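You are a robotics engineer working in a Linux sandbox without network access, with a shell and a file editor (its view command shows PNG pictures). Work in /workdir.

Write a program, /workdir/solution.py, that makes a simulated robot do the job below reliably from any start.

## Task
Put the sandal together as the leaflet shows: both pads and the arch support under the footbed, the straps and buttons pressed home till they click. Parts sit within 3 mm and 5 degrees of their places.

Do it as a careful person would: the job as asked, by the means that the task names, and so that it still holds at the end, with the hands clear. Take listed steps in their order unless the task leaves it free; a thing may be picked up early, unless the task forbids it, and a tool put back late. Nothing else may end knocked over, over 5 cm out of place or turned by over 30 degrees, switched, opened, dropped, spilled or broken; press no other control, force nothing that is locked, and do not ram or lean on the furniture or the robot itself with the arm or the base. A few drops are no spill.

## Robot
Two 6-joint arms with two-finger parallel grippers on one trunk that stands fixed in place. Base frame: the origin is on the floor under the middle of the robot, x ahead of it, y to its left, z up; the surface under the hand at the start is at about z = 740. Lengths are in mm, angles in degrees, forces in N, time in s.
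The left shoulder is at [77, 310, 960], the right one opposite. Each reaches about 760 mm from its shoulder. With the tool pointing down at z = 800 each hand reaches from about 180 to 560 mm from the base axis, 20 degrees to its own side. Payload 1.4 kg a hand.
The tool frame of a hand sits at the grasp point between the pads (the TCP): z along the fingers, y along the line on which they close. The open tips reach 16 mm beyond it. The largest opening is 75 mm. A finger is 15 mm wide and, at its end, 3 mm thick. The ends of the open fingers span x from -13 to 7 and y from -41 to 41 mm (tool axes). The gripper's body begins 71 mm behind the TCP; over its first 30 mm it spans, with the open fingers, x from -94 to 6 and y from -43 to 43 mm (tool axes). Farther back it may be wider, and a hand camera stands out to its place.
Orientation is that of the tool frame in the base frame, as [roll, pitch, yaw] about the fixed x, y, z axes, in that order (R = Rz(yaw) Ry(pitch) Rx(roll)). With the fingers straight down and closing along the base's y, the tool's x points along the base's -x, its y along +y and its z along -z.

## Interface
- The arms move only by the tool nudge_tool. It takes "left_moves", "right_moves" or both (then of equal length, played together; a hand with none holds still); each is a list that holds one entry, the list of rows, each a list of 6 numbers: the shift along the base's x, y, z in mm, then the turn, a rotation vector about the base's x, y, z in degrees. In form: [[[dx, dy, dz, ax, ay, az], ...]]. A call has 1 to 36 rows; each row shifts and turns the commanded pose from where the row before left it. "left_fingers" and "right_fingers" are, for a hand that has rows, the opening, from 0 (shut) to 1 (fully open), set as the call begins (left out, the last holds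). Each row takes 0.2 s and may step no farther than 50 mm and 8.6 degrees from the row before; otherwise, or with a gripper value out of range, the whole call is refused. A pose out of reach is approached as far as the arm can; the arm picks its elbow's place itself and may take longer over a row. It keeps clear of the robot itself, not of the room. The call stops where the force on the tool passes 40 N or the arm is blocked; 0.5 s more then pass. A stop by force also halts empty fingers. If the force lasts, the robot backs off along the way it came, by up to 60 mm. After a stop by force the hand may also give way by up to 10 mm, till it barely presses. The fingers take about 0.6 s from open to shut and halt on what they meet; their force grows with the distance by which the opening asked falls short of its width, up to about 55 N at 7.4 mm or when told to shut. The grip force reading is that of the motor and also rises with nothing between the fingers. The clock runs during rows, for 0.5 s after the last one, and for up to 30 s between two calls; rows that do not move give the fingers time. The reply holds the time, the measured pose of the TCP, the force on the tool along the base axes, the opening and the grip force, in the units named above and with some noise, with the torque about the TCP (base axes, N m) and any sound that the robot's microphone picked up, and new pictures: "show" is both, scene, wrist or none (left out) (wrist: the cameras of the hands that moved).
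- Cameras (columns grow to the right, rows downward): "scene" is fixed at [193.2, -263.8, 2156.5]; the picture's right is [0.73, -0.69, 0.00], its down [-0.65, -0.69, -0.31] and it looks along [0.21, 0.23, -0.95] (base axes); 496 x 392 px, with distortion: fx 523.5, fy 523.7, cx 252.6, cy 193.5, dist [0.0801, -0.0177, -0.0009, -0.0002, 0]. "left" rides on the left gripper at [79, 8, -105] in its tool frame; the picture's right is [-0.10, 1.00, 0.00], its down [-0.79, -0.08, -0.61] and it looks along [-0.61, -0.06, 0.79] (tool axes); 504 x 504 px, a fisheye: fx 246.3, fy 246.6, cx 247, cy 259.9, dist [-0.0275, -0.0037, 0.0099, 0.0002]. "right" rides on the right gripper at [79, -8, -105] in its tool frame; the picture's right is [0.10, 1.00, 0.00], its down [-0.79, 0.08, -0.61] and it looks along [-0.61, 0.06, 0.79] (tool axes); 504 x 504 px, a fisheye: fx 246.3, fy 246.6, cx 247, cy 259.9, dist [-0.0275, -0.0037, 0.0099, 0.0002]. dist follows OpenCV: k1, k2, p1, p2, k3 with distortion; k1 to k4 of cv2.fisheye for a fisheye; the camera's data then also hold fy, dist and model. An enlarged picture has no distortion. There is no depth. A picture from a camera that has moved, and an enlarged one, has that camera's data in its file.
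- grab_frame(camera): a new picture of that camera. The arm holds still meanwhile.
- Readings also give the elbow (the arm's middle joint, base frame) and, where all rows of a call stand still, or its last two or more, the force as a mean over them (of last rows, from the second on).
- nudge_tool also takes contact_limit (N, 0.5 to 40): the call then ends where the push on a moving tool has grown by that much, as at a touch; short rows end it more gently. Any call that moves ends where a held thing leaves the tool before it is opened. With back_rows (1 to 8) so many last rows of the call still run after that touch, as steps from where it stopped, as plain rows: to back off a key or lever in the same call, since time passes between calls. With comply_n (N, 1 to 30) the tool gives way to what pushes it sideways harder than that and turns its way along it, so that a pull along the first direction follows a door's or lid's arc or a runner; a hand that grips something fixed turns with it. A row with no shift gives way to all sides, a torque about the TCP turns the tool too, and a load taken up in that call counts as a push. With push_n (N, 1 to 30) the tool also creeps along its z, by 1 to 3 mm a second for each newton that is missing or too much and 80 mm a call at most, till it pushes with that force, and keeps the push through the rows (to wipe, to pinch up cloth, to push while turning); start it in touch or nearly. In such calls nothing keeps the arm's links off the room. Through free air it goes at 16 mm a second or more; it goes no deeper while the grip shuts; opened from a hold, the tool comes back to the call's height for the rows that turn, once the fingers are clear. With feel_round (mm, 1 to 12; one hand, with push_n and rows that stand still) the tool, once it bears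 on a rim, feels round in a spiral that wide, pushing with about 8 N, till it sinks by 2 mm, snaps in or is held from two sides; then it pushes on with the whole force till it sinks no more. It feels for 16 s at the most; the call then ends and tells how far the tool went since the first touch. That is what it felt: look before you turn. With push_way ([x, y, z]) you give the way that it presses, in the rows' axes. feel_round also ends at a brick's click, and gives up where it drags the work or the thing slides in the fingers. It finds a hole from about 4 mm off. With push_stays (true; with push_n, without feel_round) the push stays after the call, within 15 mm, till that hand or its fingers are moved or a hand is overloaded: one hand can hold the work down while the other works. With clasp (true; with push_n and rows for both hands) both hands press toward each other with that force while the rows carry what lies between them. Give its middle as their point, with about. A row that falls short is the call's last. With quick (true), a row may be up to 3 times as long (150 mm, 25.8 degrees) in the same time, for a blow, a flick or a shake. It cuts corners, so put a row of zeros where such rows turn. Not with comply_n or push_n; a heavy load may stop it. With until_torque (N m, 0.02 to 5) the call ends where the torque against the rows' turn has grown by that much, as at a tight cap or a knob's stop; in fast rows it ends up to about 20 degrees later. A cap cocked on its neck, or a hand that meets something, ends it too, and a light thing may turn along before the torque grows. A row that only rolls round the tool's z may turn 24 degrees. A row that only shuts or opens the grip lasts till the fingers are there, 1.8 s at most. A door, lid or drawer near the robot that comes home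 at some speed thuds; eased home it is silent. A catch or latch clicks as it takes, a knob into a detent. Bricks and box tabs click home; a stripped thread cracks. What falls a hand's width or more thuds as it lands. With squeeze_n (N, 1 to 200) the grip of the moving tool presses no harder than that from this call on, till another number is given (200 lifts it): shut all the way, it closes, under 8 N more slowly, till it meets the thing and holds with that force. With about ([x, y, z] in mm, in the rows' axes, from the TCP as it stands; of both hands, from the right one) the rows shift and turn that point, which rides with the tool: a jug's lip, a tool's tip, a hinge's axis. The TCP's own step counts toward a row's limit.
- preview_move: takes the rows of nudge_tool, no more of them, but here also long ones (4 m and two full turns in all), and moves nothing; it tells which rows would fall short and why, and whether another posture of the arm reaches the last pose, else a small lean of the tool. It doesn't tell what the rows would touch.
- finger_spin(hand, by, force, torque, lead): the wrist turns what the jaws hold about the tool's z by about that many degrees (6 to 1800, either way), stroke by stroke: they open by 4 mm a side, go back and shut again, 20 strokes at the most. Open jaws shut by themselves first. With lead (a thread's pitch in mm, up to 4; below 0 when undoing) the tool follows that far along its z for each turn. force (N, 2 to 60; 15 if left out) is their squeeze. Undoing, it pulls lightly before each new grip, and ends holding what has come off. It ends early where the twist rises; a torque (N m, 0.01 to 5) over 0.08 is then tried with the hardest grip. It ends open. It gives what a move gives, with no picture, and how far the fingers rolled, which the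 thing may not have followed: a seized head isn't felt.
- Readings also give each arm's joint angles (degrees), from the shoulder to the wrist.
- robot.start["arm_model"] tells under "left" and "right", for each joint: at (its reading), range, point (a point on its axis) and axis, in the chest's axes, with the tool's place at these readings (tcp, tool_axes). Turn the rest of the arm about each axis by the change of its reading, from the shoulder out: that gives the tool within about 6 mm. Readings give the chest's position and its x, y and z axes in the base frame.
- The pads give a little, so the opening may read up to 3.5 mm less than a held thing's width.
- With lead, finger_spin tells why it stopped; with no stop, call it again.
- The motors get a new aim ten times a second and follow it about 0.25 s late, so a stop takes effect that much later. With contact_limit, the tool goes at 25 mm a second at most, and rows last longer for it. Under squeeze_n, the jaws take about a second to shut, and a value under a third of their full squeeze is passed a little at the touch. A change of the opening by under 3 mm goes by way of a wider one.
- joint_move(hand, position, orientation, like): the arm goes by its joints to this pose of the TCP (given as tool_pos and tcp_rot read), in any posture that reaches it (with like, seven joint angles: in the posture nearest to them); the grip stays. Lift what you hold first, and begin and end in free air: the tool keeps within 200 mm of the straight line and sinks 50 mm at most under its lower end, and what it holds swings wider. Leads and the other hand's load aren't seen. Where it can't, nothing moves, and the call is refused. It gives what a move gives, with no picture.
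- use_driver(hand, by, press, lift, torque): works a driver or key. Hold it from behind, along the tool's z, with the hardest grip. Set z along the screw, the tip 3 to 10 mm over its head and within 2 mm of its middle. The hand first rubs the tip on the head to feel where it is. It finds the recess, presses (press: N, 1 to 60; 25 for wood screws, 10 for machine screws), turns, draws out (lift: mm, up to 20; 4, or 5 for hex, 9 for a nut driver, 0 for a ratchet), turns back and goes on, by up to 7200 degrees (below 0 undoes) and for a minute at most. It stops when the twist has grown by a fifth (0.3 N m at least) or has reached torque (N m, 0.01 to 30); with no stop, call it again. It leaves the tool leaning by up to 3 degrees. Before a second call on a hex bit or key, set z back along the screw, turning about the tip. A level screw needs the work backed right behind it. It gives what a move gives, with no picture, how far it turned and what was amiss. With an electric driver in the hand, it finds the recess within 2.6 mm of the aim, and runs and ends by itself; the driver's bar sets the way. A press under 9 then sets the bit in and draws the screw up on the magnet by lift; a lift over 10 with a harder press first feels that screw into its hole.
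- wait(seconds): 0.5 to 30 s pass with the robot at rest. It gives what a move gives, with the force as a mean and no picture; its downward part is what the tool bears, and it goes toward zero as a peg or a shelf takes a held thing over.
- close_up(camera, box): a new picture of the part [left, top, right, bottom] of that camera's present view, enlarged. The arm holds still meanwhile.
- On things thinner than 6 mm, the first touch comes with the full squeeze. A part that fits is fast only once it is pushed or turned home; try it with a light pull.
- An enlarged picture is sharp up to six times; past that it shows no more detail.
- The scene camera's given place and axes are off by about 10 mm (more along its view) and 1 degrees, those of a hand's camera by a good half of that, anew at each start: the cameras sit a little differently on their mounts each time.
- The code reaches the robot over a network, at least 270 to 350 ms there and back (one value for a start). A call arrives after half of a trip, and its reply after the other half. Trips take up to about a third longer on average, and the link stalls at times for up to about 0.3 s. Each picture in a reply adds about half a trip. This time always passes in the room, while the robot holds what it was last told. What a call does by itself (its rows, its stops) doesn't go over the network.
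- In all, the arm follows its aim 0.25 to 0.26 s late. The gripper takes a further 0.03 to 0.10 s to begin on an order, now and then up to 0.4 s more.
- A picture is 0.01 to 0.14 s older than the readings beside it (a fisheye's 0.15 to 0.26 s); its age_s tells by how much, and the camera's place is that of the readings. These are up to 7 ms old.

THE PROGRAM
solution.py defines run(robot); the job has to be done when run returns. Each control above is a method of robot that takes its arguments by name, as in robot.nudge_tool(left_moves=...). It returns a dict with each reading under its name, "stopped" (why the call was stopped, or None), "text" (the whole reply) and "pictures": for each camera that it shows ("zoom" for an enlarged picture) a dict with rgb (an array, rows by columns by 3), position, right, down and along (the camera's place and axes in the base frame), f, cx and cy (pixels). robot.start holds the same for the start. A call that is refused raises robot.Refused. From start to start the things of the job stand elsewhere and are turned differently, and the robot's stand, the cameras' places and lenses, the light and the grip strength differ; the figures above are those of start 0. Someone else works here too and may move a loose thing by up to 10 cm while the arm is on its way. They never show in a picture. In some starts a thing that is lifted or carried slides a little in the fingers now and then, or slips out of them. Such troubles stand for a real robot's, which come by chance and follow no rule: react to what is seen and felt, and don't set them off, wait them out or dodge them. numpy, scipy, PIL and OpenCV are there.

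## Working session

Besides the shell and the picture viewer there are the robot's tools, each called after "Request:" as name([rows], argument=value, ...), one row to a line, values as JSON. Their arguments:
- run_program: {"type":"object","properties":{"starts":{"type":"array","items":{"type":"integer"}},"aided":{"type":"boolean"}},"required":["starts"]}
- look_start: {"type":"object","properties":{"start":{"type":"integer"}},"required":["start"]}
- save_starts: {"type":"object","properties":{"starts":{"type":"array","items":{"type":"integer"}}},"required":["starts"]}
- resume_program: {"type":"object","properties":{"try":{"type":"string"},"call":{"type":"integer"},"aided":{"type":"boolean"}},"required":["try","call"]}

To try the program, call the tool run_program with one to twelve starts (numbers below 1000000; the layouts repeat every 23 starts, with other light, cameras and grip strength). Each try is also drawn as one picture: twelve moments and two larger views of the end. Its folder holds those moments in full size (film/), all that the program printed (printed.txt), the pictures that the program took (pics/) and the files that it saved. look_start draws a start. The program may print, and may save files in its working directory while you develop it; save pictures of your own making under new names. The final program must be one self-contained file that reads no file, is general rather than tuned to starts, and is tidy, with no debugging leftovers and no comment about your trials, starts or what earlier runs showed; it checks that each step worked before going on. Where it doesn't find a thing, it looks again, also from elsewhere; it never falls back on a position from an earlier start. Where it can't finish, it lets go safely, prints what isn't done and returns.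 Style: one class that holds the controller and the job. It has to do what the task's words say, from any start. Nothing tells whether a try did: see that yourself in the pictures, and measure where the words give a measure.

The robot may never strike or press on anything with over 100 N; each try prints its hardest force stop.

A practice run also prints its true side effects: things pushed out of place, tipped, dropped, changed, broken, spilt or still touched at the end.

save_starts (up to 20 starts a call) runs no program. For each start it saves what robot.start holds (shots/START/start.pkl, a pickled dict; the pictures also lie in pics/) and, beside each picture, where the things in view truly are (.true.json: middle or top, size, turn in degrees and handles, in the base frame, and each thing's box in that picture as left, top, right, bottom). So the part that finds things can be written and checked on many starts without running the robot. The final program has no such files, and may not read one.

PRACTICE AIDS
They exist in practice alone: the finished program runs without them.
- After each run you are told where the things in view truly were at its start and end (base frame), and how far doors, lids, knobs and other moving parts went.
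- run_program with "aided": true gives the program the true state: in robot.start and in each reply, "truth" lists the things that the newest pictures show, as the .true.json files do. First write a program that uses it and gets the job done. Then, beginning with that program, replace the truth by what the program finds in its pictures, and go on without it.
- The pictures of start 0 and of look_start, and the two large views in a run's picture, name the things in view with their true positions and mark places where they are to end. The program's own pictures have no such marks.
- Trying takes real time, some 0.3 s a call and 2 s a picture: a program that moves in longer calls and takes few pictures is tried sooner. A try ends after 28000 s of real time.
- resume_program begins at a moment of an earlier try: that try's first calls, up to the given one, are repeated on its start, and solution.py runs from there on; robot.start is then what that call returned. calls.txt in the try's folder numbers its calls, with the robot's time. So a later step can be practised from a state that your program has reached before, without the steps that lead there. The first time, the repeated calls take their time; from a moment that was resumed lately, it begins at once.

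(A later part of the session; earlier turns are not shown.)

View /workdir/pics/a.png

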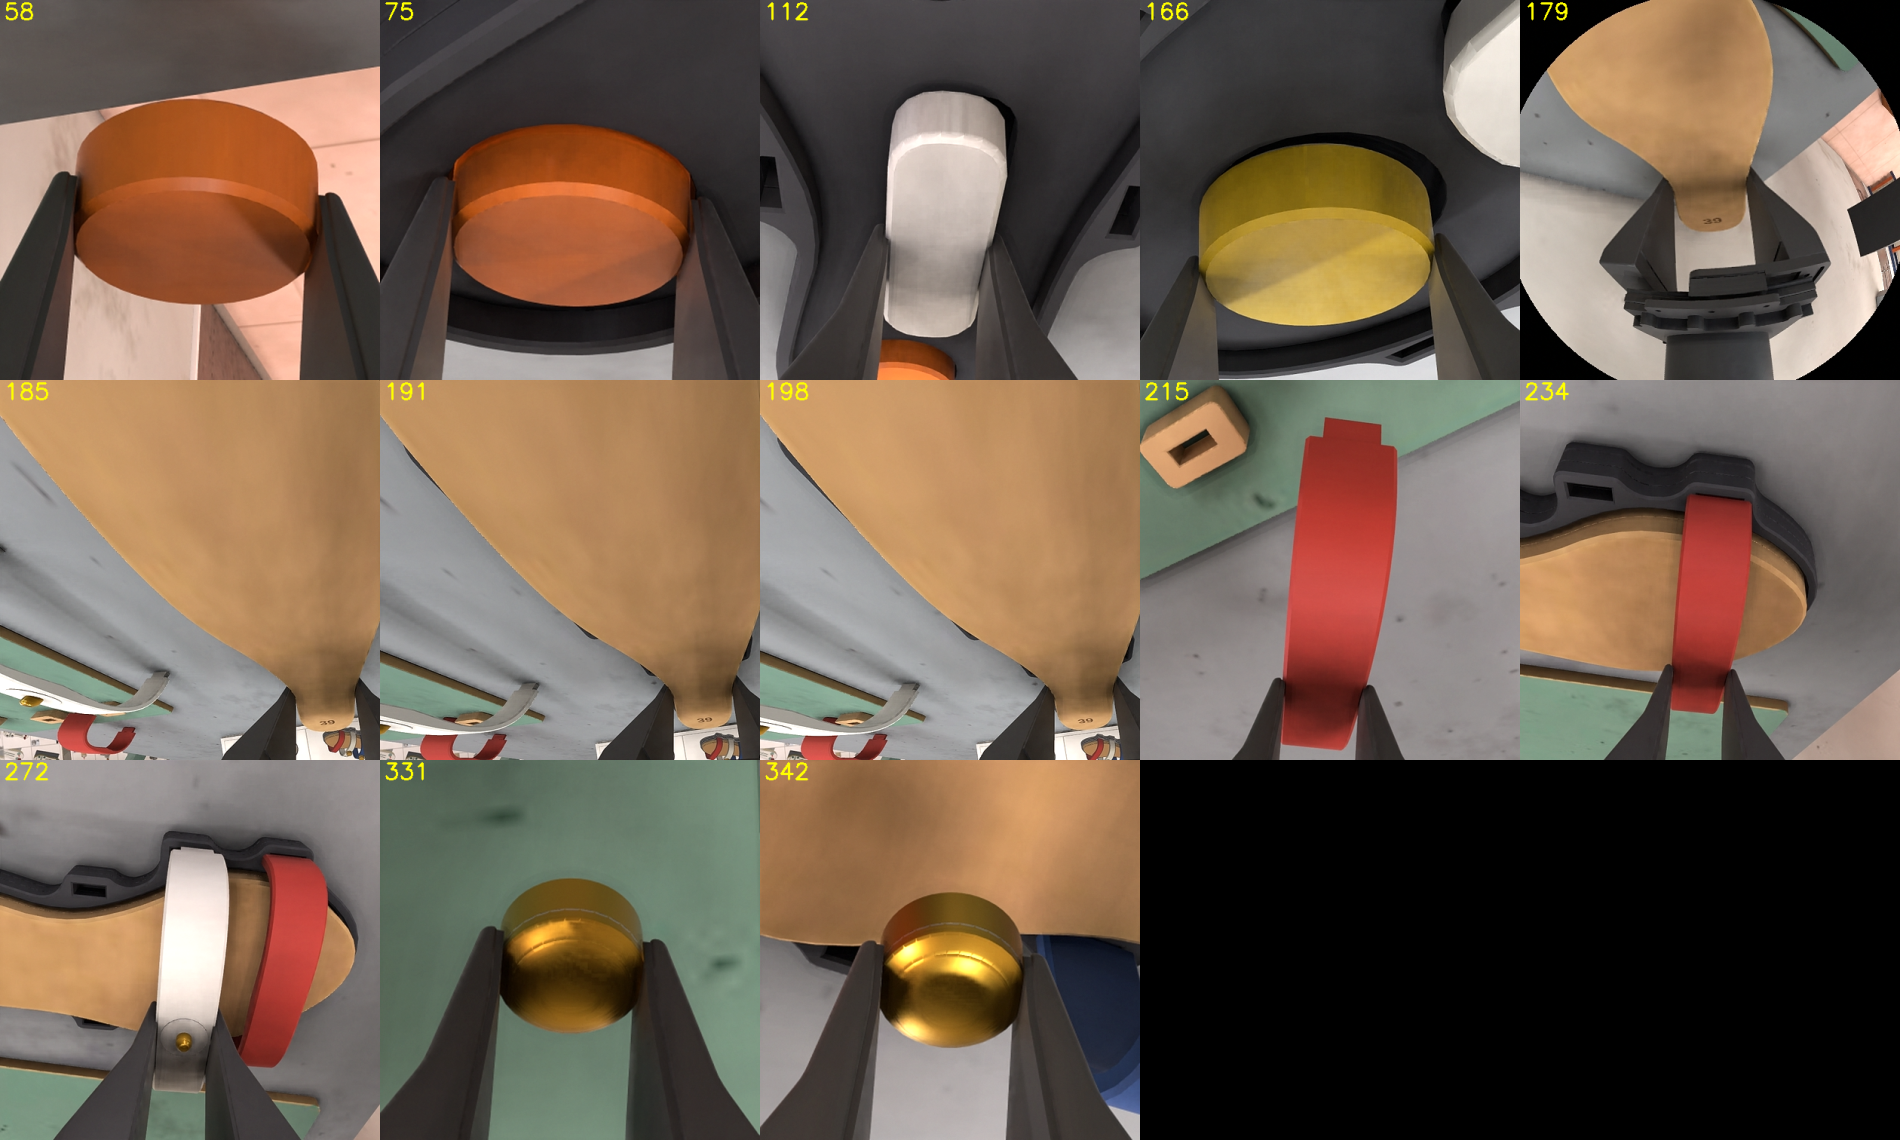

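```bash
cd /workdir; ls; wc -l src/*.py dev/*.py; cat src/10_geom.py src/20_solid.py src/30_parts.py
```

```text
__pycache__
dev
mont.py
o1.txt
o2.txt
pics
runs
shots
solution.py
src
start0
tab.py
tab2.py
   145 src/10_geom.py
   176 src/20_solid.py
   157 src/30_parts.py
   123 src/40_arm.py
   161 src/50_vision.py
    50 src/60_room.py
   667 src/70_job.py
    91 dev/base.py
    23 dev/chart.py
    20 dev/ex.py
    70 dev/hook.py
     6 dev/lib.py
    60 dev/m_fing.py
    73 dev/m_kin.py
    53 dev/m_kin2.py
     7 dev/m_kin3.py
     7 dev/m_kin4.py
    15 dev/m_kin5.py
    16 dev/m_out.py
    25 dev/m_strap.py
   123 dev/shapes.py
     5 dev/sol_main.py
    24 dev/sv.py
     6 dev/t1.py
    29 dev/t_cal.py
    29 dev/t_col.py
    20 dev/t_feas.py
    23 dev/t_find.py
    14 dev/t_fr.py
     9 dev/t_fr2.py
    18 dev/t_fr3.py
    13 dev/t_fr4.py
    19 dev/t_insp.py
    13 dev/t_lay.py
     8 dev/t_like.py
    13 dev/t_map.py
    10 dev/t_prep.py
    20 dev/t_sur.py
     8 dev/t_work.py
  2349 total
from types import SimpleNamespace as Record

import cv2
import numpy as np
from scipy.interpolate import CubicSpline
from scipy.linalg import block_diag
from scipy.optimize import least_squares
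from scipy.spatial import cKDTree
from scipy.spatial.transform import Rotation

# ---------------------------------------------------------------- rigid motions (mm, degrees)

X, Y, Z = np.eye(3)
HANDS = ("left", "right")
TABLE = 740.0


def unit(v):
    v = np.asarray(v, float)
    return v / (np.linalg.norm(v, axis=-1, keepdims=True) + 1e-12)


def norm(v):
    return float(np.linalg.norm(v))


def shift(vector):
    """The 4x4 shift by a vector. This and the next helpers also take stacks."""
    vector = np.asarray(vector, float)
    T = np.tile(np.eye(4), vector.shape[:-1] + (1, 1))
    T[..., :3, 3] = vector
    return T


def turn(vector):
    """The 4x4 turn about the origin by a rotation vector."""
    vector = np.asarray(vector, float)
    T = shift(vector * 0)
    T[..., :3, :3] = Rotation.from_rotvec(vector.reshape(-1, 3), degrees=True).as_matrix().reshape(vector.shape + (3,))
    return T


def about(axis, degrees):
    return turn(np.multiply.outer(degrees, axis))


def inv(T):
    out = shift(-np.einsum("...ji,...j->...i", T[..., :3, :3], T[..., :3, 3]))
    out[..., :3, :3] = np.swapaxes(T[..., :3, :3], -1, -2)
    return out


def apply(T, points):
    points = np.asarray(points, float)
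    return points @ np.swapaxes(T[..., :3, :3], -1, -2) + (T[..., None, :3, 3] if points.ndim > 1 else T[..., :3, 3])


def moved(T, step):
    """T shifted by step[:3] and turned about its own origin by step[3:], in the outer axes."""
    step = np.asarray(step, float)
    out = turn(step[..., 3:]) @ T
    out[..., :3, 3] = T[..., :3, 3] + step[..., :3]
    return out


def gap(T, start):
    """The step that takes start to T."""
    R = (T @ inv(start))[..., :3, :3]
    turned = Rotation.from_matrix(R.reshape(-1, 3, 3)).as_rotvec(degrees=True).reshape(R.shape[:-1])
    return np.concatenate([T[..., :3, 3] - start[..., :3, 3], turned], -1)


def frame(origin, x, y, z):
    T = shift(origin)
    T[:3, :3] = Rotation.from_matrix(np.array([x, y, z], float).T).as_matrix()
    return T


def raised(T, height):
    return shift(np.multiply.outer(height, Z)) @ T


def angle(a, b):
    return float(np.degrees(np.arccos(np.clip(unit(a) @ unit(b), -1, 1))))


def heading(v):
    return float(np.degrees(np.arctan2(v[1], v[0])))


def swing(a, b):
    """The shortest turn that takes direction a to direction b."""
    return turn(unit(np.cross(a, b)) * angle(a, b))


def down(yaw=0.0, lean=0.0):
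    """A tool that points down, its camera looking toward yaw, its tips leaning that way by lean."""
    return turn(Z * yaw) @ turn(Y * (180 - lean))


# ---------------------------------------------------------------- cameras

def project(cam, points):
    """Pixels of points that are given in the camera's axes."""
    x, y, z = np.atleast_2d(points).T
    k = cam.get("dist")
    if cam.get("model") == "fisheye":
        r = np.hypot(x, y) + 1e-9
        t = np.arctan2(r, z)
        s = t * np.polyval([k[3], k[2], k[1], k[0], 1], t * t) / r
        x, y = x * s, y * s
    else:
        z = np.maximum(z, 1e-3)
        x, y = x / z, y / z
        if k is not None:
            r2 = np.minimum(x * x + y * y, 2.0)
            s = np.polyval([k[4], k[1], k[0], 1], r2)
            x, y = (x * s + 2 * k[2] * x * y + k[3] * (r2 + 2 * x * x),
                    y * s + 2 * k[3] * x * y + k[2] * (r2 + 2 * y * y))
    return np.c_[cam["f"] * x + cam["cx"], cam.get("fy", cam["f"]) * y + cam["cy"]]


def rays(cam, pixels):
    """Directions, in the camera's axes, in which it sees these pixels."""
    pixels = np.atleast_2d(np.asarray(pixels, float))
    flat = (pixels - [cam["cx"], cam["cy"]]) / cam["f"]
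    for _ in range(8):
        out = np.c_[flat, np.ones(len(flat))]
        if cam.get("model") == "fisheye":
            t = np.linalg.norm(flat, axis=1)
            out = np.c_[unit(flat) * np.sin(t)[:, None], np.cos(t)]
        flat = flat + (pixels - project(cam, out)) / cam["f"]
    return unit(out)


def camera_pose(cam):
    return frame(cam["position"], cam["right"], cam["down"], cam["along"])


def sample(image, pixels):
    """Interpolated values of an image at an (n, m, 2) array of pixels."""
    return cv2.remap(image, pixels.astype(np.float32), None, cv2.INTER_LINEAR,
                     borderMode=cv2.BORDER_REPLICATE)


# ---------------------------------------------------------------- solids and their outlines

def loft(rings, caps=(True, True), sign=1, crease=None, recess=False):
    """A skin through rings of equally many points, as vertices, triangles and edges.

    sign tells whether the skin shows more (1) or less (-1) of the part's tint than what lies
    beyond its edges, 2 that it differs in brightness either way, and 0 that it only hides things.
    A recess begins at its rim and is seen from inside. The edges of ring number crease count
    even where they are no silhouette.
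    """
    rings = np.asarray(rings, float)
    r, n = rings.shape[:2]
    V = rings.reshape(-1, 3)
    at = np.arange(r * n).reshape(r, n)
    after = np.roll(at, -1, 1)
    quads = np.stack([at[:-1], after[:-1], after[1:], at[1:]], -1)
    normal = unit(np.cross(V[quads[..., 2]] - V[quads[..., 0]], V[quads[..., 3]] - V[quads[..., 1]]))
    middle = V[quads].mean(2)
    ends = [unit(np.cross(V[at[k]], V[after[k]]).sum(0)) for k in (0, -1)]
    along = np.sign(ends[0] @ (rings[1].mean(0) - rings[0].mean(0))) or 1.0
    side = -along if recess else along
    first = np.tile(-ends[0] * along, (1, n, 1))
    last = np.tile(ends[1] * side, (1, n, 1))
    normals = np.concatenate([first, normal * side, last])
    inward = [rings[k] + np.cross(ends[k], V[after[k]] - rings[k]) * s for k, s in ((0, 1 - 2 * recess), (-1, 1))]
    middles = np.concatenate([inward[0][None], middle, inward[1][None]])

    def pairs(faces):
        return np.concatenate([np.stack([faces[:-1], faces[1:]], 2).reshape(-1, 2, 3),
                               np.stack([np.roll(faces[1:-1], 1, 1), faces[1:-1]], 2).reshape(-1, 2, 3)])

    edges = np.concatenate([np.stack([at, after], -1).reshape(-1, 2), np.stack([at[:-1], at[1:]], -1).reshape(-1, 2)])
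    way = unit(V[edges[:, 1]] - V[edges[:, 0]])[:, None]
    into = pairs(middles) - V[edges[:, :1]]
    into = unit(into - way * (into * way).sum(-1, keepdims=True))
    quads = quads.reshape(-1, 4)
    triangles = [quads[:, :3], quads[:, [0, 2, 3]]]
    i = np.arange(n // 2)
    for k, cap in zip((0, -1), caps):
        if cap and not recess:
            triangles += [at[k][np.c_[i, i + 1, n - 1 - i]], at[k][np.c_[i + 1, n - 2 - i, n - 1 - i]]]
    creased = np.zeros(len(edges), bool)
    if crease is not None:
        creased[at[crease]] = True
    signs = np.full(len(edges), sign)
    if recess:
        signs[(r - 1) * n:] = 0
    return Record(V=V, triangles=np.concatenate(triangles), edges=edges, normals=pairs(normals), into=into,
                  crease=creased, sign=signs)


def joined(shapes):
    first = np.cumsum([0] + [len(shape.V) for shape in shapes])
    return Record(**{key: np.concatenate([getattr(shape, key) + k if key in ("triangles", "edges") else getattr(shape, key)
                                          for shape, k in zip(shapes, first)]) for key in vars(shapes[0])})


def solid(tint, *lofts):
    """Lofts joined to a shape of one tint, which weighs the logarithms of red, green and blue."""
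    shape = joined(lofts)
    shape.tint = np.tile(np.float32(tint), (len(shape.edges), 1))
    return shape


def placed(T, shape):
    R = T[:3, :3].T
    return Record(**{**vars(shape), "V": apply(T, shape.V), "normals": shape.normals @ R, "into": shape.into @ R})


def prism(outline, levels, **options):
    """A loft of a counter-clockwise outline, drawn in by inset at each (z, inset) of levels."""
    ahead = unit(np.roll(outline, -1, 0) - outline)
    both = ahead + np.roll(ahead, 1, 0)
    inward = both[:, ::-1] * [-1, 1] / (both * ahead).sum(1, keepdims=True)
    return loft([np.c_[outline + inward * inset, np.full(len(outline), z)] for z, inset in levels], **options)


def circle(radius, centre=(0, 0), n=32):
    a = np.arange(n) * 2 * np.pi / n
    return np.c_[np.cos(a), np.sin(a)] * radius + centre


def oblong(length, width, radius=0.0, centre=(0, 0)):
    corners = np.array([(1, 1), (-1, 1), (-1, -1), (1, -1)]) * (np.array([length, width]) / 2 - radius)
    a = np.radians(np.arange(4)[:, None] * 90 + np.linspace(0, 90, 6 if radius else 1))
    return (corners[:, None] + radius * np.stack([np.cos(a), np.sin(a)], -1)).reshape(-1, 2) + centre


def smooth(points, pieces):
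    """A closed spline through points."""
    points = np.vstack([points, points[:1]])
    s = np.r_[0, np.cumsum(np.linalg.norm(np.diff(points, axis=0), axis=1) ** 0.5)]
    at = np.interp(np.arange((len(s) - 1) * pieces) / pieces, np.arange(len(s)), s)
    return CubicSpline(s, points, bc_type="periodic")(at)


def skin(shape, spacing=1.3):
    """Points spread evenly over a shape, in random order."""
    chance = np.random.default_rng(0)
    corners = shape.V[shape.triangles]
    area = np.linalg.norm(np.cross(corners[:, 1] - corners[:, 0], corners[:, 2] - corners[:, 0]), axis=1) / 2
    picked = chance.choice(len(area), min(int(area.sum() / spacing ** 2), 30000), p=area / area.sum())
    return np.einsum("nk,nkj->nj", chance.dirichlet([1, 1, 1], len(picked)), corners[picked])


def hidden(points, triangles, margin=0.8):
    """Which points lie behind one of the triangles; all is given in a camera's axes."""
    out = np.zeros(len(points), bool)
    triangles = triangles[(triangles[..., 2] > 5).all(1)]
    flat = triangles[..., :2] / triangles[..., 2:]
    p = points[:, :2] / np.maximum(points[:, 2:], 1)
    low, high = flat.min(1), flat.max(1)
    i, j = np.nonzero((p[:, :1] >= low[:, 0]) & (p[:, :1] <= high[:, 0]) & (p[:, 1:] >= low[:, 1]) & (p[:, 1:] <= high[:, 1]))
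    d = flat[j] - p[i, None]
    w = d[:, [1, 2, 0], 0] * d[:, [2, 0, 1], 1] - d[:, [1, 2, 0], 1] * d[:, [2, 0, 1], 0]
    w = w / (w.sum(1, keepdims=True) + 1e-15)
    nearness = (w / triangles[j, :, 2]).sum(1)
    out[i[(w > 0).all(1) & (nearness * (points[i, 2] - margin) > 1)]] = True
    return out


def contour(shape, T, view, count=260):
    """Points on the visible edges of a shape whose pose is T in the axes of the view's camera."""
    a, b = shape.V[shape.edges[:, 0]], shape.V[shape.edges[:, 1]]
    front = (shape.normals * (inv(T)[:3, 3] - a)[:, None]).sum(-1) > 0
    e = np.flatnonzero(((front[:, 0] != front[:, 1]) | (shape.crease & front.all(1))) & (shape.sign != 0))
    size = np.array(view.cam["rgb"].shape[1::-1])
    ends = [np.clip(project(view.cam, apply(T, p[e])), 0, size) for p in (a, b)]
    run = np.r_[0, np.cumsum(np.linalg.norm(ends[0] - ends[1], axis=1))]
    s = np.arange(0.7, run[-1], max(1.5, run[-1] / count))
    k = np.searchsorted(run, s) - 1
    t, e = ((s - run[k]) / (run[k + 1] - run[k]))[:, None], e[k]
    P = a[e] + t * (b[e] - a[e])
    seen = apply(T, P)
    u = project(view.cam, seen)
    along = unit(project(view.cam, apply(T, P + 0.1 * unit(b[e] - a[e]))) - u)
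    inside = project(view.cam, apply(T, P + 0.1 * shape.into[e, 1 - front[e, 0]])) - u
    n = along[:, ::-1] * [1, -1]
    n *= -np.sign((n * inside).sum(1, keepdims=True))
    keep = (u > 3).all(1) & (u < size - 4).all(1) & (seen[:, 2] > 10)
    if keep.any():
        beside = rays(view.cam, u + n * view.cam["f"] * 0.25 / np.maximum(seen[:, 2:], 10))
        keep &= ~hidden(beside * np.linalg.norm(seen, axis=1, keepdims=True), apply(T, shape.V)[shape.triangles])
        for other in view.blockers:
            keep &= ~hidden(seen, other, 0.3)
        if view.mask is not None:
            col, row = np.clip(u, 0, size - 1).astype(int).T
            keep &= view.mask[row, col] == 0
    return Record(P=P[keep], u=u[keep], n=n[keep], sign=shape.sign[e][keep], tint=shape.tint[e][keep])


def find_edges(view, outline, reach):
    """How far out along each normal the picture has the edge, and how clear that is (0 to 1)."""
    s = np.arange(-reach - 3, reach + 3.1, 0.5)
    along = outline.n[:, ::-1] * [1, -1]
    line = outline.u[:, None] + outline.n[:, None] * s[:, None]
    rgb = np.mean([sample(view.rgb, line + along[:, None] * d) for d in (-1, 0, 1)], 0)
    change = np.log((rgb[:, 4:-8] + 6) / (rgb[:, 8:-4] + 6))
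    fall, sign = (change * outline.tint[:, None]).sum(-1), outline.sign[:, None]
    fall = np.where(sign == 2, np.abs(change.mean(-1)), fall * sign)
    fall = np.minimum(fall, 0.35 + 0.3 * fall)
    best = np.argmax(fall * (1 - 0.6 * (s[6:-6] / (reach + 0.5)) ** 2), 1)
    rows = np.arange(len(best))[:, None]
    near = rgb[rows, best[:, None] + np.arange(13)]
    mix = (near * (near[:, 1:4].mean(1) - near[:, 9:12].mean(1))[:, None]).sum(-1)
    slope = np.maximum(mix[:, 2:-4] - mix[:, 4:-2], 0)
    slope = np.maximum(slope - 0.4 * slope.max(1, keepdims=True), 1e-9)
    offset = s[best + 6] + (slope * np.arange(-1.5, 1.6, 0.5)).sum(1) / slope.sum(1)
    return offset, np.clip((fall[rows[:, 0], best] - 0.03) / 0.15, 0, 1)


def make_view(cam, pose, blockers=(), mask=None):
    """A picture with its camera's pose, and what hides things in it (triangles or a mask)."""
    return Record(cam=cam, pose=pose, rgb=cam["rgb"], blockers=list(blockers), mask=mask)


# ---------------------------------------------------------------- the parts and what stands about them

# A part's origin lies in the middle of its underside. The outsole's x axis points to the toe.
SOLE_EDGE = smooth([
    (-131.9, 0.6), (-130.5, -10.1), (-125.8, -20.3), (-116.6, -29.6), (-103.9, -35.0), (-89.0, -37.7),
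    (-71.6, -38.5), (-51.9, -38.4), (-32.1, -39.1), (-22.2, -40.8), (-17.9, -45.3), (-16.2, -49.8),
    (-13.0, -52.0), (3.6, -51.9), (7.2, -50.2), (12.3, -47.4), (19.6, -48.1), (24.9, -51.2), (27.8, -56.5),
    (30.7, -58.2), (47.2, -58.4), (50.6, -56.9), (54.1, -52.6), (61.6, -50.3), (67.8, -50.5), (71.6, -52.9),
    (75.2, -54.4), (92.4, -54.3), (94.7, -52.0), (95.6, -40.9), (100.1, -34.9), (111.3, -26.0), (122.5, -14.2),
    (129.1, -2.5), (131.1, 8.0), (129.7, 18.0), (123.8, 28.6), (112.2, 38.5), (100.9, 44.9), (96.5, 49.1),
    (94.8, 55.4), (91.8, 58.0), (75.5, 57.9), (71.8, 56.3), (67.4, 52.2), (60.1, 51.0), (54.1, 51.9),
    (50.2, 55.2), (46.6, 56.1), (29.9, 55.9), (27.3, 52.3), (27.0, 43.5), (22.7, 37.2), (16.5, 34.2),
    (11.1, 33.5), (7.0, 35.2), (3.2, 36.4), (-13.6, 36.4), (-16.1, 34.4), (-18.5, 29.9), (-23.0, 26.6),
    (-29.0, 25.7), (-41.2, 28.4), (-56.1, 31.7), (-71.0, 34.8), (-85.7, 36.3), (-99.2, 35.5), (-110.3, 32.9),
    (-119.6, 27.4), (-126.5, 19.5), (-130.5, 10.5)], 2)
CAVITY_EDGE = smooth([
    (-127.3, 0.6), (-126.1, -9.2), (-121.0, -19.4), (-110.0, -28.2), (-91.4, -33.0), (-71.6, -34.2),
    (-51.8, -34.1), (-32.1, -34.9), (-17.3, -36.2), (-0.1, -39.4), (17.2, -43.1), (34.5, -46.2), (51.7, -47.1),
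    (69.0, -44.2), (86.5, -37.6), (103.6, -26.6), (118.4, -12.1), (126.9, 8.0), (119.7, 26.5), (104.6, 37.9),
    (87.4, 44.5), (70.0, 46.7), (52.6, 45.5), (35.5, 39.0), (17.9, 29.8), (0.4, 23.4), (-16.7, 20.4),
    (-31.5, 21.7), (-51.3, 26.2), (-71.0, 30.3), (-90.7, 31.9), (-108.9, 28.6), (-119.6, 21.3), (-125.5, 11.5)], 3)
HEEL_POCKET, BALL_POCKET, ARCH_POCKET = (-89.4, 0.1), (57.2, 0.1), (-16.6, -7.9)
TOE_SLOTS, MIDDLE_SLOTS, INSTEP_SLOTS = (83.1, 1.7, 100), (39.2, -1.1, 102), (-4.7, -7.7, 76)  # x, y, span
POCKET_FLOOR, SLOT_FLOOR, CAVITY_FLOOR, RIM = 4.0, 9.0, 11.0, 19.0
BOARD_TOP, SOCKET_TOP = TABLE + 9, TABLE + 20
BRIGHT, YELLOWISH, REDDISH, BLUISH = (1 / 3, 1 / 3, 1 / 3), (0.5, 0.5, -1), (1, -0.6, -0.4), (-1, 0, 1)
WARM, GREENISH, WHITISH = (1, 0, -1), (-0.75, 1.5, -0.75), (0, 0, 1)
LEEWAY = 10.0  # by which the fingers open wider than a part
PAD_MIDDLE = np.array([1.0, 0, 10])
LEANS = np.arange(-37.5, 38, 7.5)
ALL_ROUND = np.arange(-180, 180, 7.5)


def grips(place, leans, width, seating, sides=(0,), depth=0.0):
    """Grips that close along the y axis of the frame place and come down its z axis, leaning.

    Each is the tool's pose on the part, the part's width there, and the cost of seating the part so held.
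    """
    return [(place @ about(Z, side) @ about(Y, 180 - lean) @ shift(depth * Z - PAD_MIDDLE), width,
             seating + (lean / 20) ** 2) for side in sides for lean in leans]


def apart(points, holds):
    """Those holds in which the opened hand keeps clear of the part's own points."""
    tree = cKDTree(points)
    return [(T, width, cost) for T, width, cost in holds
            if min(tree.query(apply(T @ shift(-Z * back), HAND + OPENS * (width + LEEWAY)), distance_upper_bound=5)[0].min()
                   for back in (0, 6, 15)) > 3]


def make_part(name, colour, shape, folds=1, holds=(), seat=(0, 0, 0), rests=(0,), bulk=None, **more):
    """folds tells the symmetry about z, rests by which turns about y the part may lie,
    and entry how far it sinks into its seat on the outsole."""
    points = skin(bulk or shape)
    turns = about(Y, np.array(rests, float))
    middle = (points.min(0) + points.max(0)) / 2
    lying = [shift(np.r_[-apply(T, middle)[:2], -apply(T, shape.V)[:, 2].min()]) @ T for T in turns]
    holds = [hold for hold in holds if hold[2] < np.inf] + apart(points, [hold for hold in holds if hold[2] == np.inf])
    poses, widths, seating = (np.array(column) for column in zip(*holds)) if holds else (None,) * 3
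    return Record(name=name, colour=colour, shape=shape, skin=points, middle=middle, rests=np.array(lying),
                  radius=np.linalg.norm(points - middle, axis=1).max(), folds=about(Z, np.arange(folds) * 360 / folds),
                  grips=poses, widths=widths, seating=seating, seat=shift(seat), pose=None, seated=False,
                  **{"clicks": False, "carrier": None, "entry": 0.0, **more})


def make_outsole():
    lofts = [prism(SOLE_EDGE, [(0, 0), (RIM - 1.8, 0), (RIM, 1.8)], caps=(False, False), sign=-1),
             prism(CAVITY_EDGE, [(RIM, -1.8), (RIM - 1.8, 0), (CAVITY_FLOOR, 0)], recess=True, crease=1)]
    for edge in circle(17.6, HEEL_POCKET), circle(21.6, BALL_POCKET), oblong(67.2, 23.4, 8.1, ARCH_POCKET):
        lofts.append(prism(edge, [(CAVITY_FLOOR, 0), (POCKET_FLOOR, 0)], recess=True, crease=0))
    for x, y, span in TOE_SLOTS, MIDDLE_SLOTS, INSTEP_SLOTS:
        lofts += [prism(oblong(14.8, 4.9, 0, (x, y + side * span / 2)), [(RIM, -1.7), (RIM - 1.7, 0), (SLOT_FLOOR, 0)],
                        recess=True, crease=1) for side in (-1, 1)]
    waist = grips(shift((-33, -6.5, 11)) @ about(Z, -6), LEANS, 65.5, 0, (0, 180))
    return make_part("outsole", "black", solid(BRIGHT, *lofts), 1, waist,
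                     bulk=joined([prism(SOLE_EDGE, [(0, 0), (CAVITY_FLOOR, 0)]), *lofts[:2]]))


def make_pad(name, colour, tint, radius, pocket):
    shape = solid(tint, prism(circle(radius), [(0, 1), (1, 0), (12.5, 0), (14, 1.5)]))
    return make_part(name, colour, shape, 24, grips(shift(Z * 12), LEANS, 2 * radius, 0), (*pocket, POCKET_FLOOR),
                     entry=CAVITY_FLOOR - POCKET_FLOOR)


def make_arch():
    shape = solid(WHITISH, prism(oblong(66, 22, 7.5), [(0, 1), (1, 0), (12.5, 0), (14, 1.5)]))
    holds = grips(shift(Z * 12), LEANS, 22, 0) + grips(shift(Z * 12) @ about(Z, 90), LEANS, 66, 6)
    return make_part("arch support", "white", shape, 2, holds, (*ARCH_POCKET, POCKET_FLOOR), entry=CAVITY_FLOOR - POCKET_FLOOR)


def make_footbed():
    shape = solid(WARM, prism(CAVITY_EDGE, [(0, 1.8), (1, 0.8), (16.4, 0.8), (18, 2.4)]))
    waist = grips(shift((-24, -7.4, 13)) @ about(Z, -4.8), LEANS, 54.2, 0, (0, 180))
    return make_part("footbed", "tan", shape, 1, waist, (0, 0, CAVITY_FLOOR), entry=RIM - CAVITY_FLOOR)


def make_strap(name, colour, tint, slots, height, stud):
    """A band on two tabs, whose centre line is a superellipse that reaches this height."""
    half = slots[2] / 2
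    a = np.linspace(0, np.pi / 2, 300)
    line = np.vstack([(half, 10), np.c_[half * np.cos(a) ** 0.685, 15 + (height - 15) * np.sin(a) ** 0.685]])
    run = np.r_[0, np.cumsum(np.linalg.norm(np.diff(line, axis=0), axis=1))]
    line = np.column_stack([np.interp(np.linspace(0, run[-1], 13), run, column) for column in line.T])
    line = np.vstack([line, line[-2::-1] * [-1, 1]])
    normal = unit(np.gradient(line, axis=0))[:, ::-1] * [1, -1]
    normal[[0, -1]] = (1, 0), (-1, 0)
    outer = line + normal * 2.5
    inner = line - normal * (2.5 + 3.5 * np.maximum(0, 1 - np.abs(line[:, :1]) / 25))
    rings = [[(x, *p) for x, p in ((10, o), (11, o - n), (11, i + n), (10, i), (-10, i), (-11, i + n), (-11, o - n), (-10, o))]
             for o, i, n in zip(outer, inner, normal)]
    lofts = [loft(rings)] + [prism(oblong(14, 4, 0, (0, y)), [(0, 1.2), (1.2, 0), (10, 0)], caps=(True, False))
                             for y in (-half, half)]
    shape = solid(tint, *lofts)
    if stud:
        post = prism(circle(2.7, n=12), [(height + 2.5, 0), (height + 7.8, 0), (height + 9, 1.2)])
        shape = joined([shape, solid(YELLOWISH, post)])
    holds = grips(shift(Z * (height - 1.7)) @ about(Z, 90), LEANS, 22, 0, depth=5)
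    for k in 2, 4, 6, 8:
        across = np.r_[0, normal[k]]
        place = frame((0, *line[k]), np.cross(across, X), across, X)
        holds += grips(place, ALL_ROUND[::1 if k < 5 else 2], 5, np.inf, (0, 180))
    return make_part(name, colour, shape, 2, holds, (*slots[:2], SLOT_FLOOR),
                     (0, 90) if stud else (0, 90, 180), clicks=True, entry=RIM - SLOT_FLOOR, crown=height + 2.5)


def make_button(strap):
    shape = solid(YELLOWISH, prism(circle(10), [(0, 0), (8, 0), (9.4, 0.9), (10.4, 2.3), (11.5, 5.5), (12, 9)]),
                  prism(circle(3.2, n=16), [(0, -1.1), (1.1, 0)], recess=True, crease=0, sign=2))
    holds = [(T, width, cost if cost < 7 else np.inf) for T, width, cost in grips(shift(Z * 8), ALL_ROUND, 20, 0)]
    return make_part(f"button of the {strap.name}", "brass", shape, 24, holds, strap.seat[:3, 3] + Z * strap.crown,
                     (0, 90, 180), clicks=True, entry=6.5, carrier=strap)


def make_steps():
    """The parts that go into the outsole, in the order of the leaflet."""
    middle = make_strap("middle strap", "white", WHITISH, MIDDLE_SLOTS, 63.2, True)
    instep = make_strap("instep strap", "blue", BLUISH, INSTEP_SLOTS, 77.5, True)
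    return [make_pad("heel pad", "orange", WARM, 17, HEEL_POCKET), make_arch(),
            make_pad("ball pad", "yellow", YELLOWISH, 21, BALL_POCKET), make_footbed(),
            make_strap("toe strap", "red", REDDISH, TOE_SLOTS, 50.1, False), middle, instep,
            make_button(middle), make_button(instep)]


def make_board():
    """The green top of a board."""
    return make_part("board", "green", solid(GREENISH, prism(oblong(280, 280), [(-0.05, 0), (0, 0)])), 4)


def make_leaflet():
    """An A3 sheet that leans back from its lower edge, along x."""
    sheet = loft([[(x + back, y, z) for x, y, z in ((0, -210, 0), (0, 210, 0), (135, 210, 265), (135, -210, 265))]
                  for back in (0, 1)])
    side = np.linspace((5, 200, 6), (75, 200, 143), 8)
    return make_part("leaflet", "white", solid(BRIGHT, sheet),
                     border=np.vstack([np.linspace(side[0] * [1, -1, 1], side[0], 40), side, side * [1, -1, 1]]))
```

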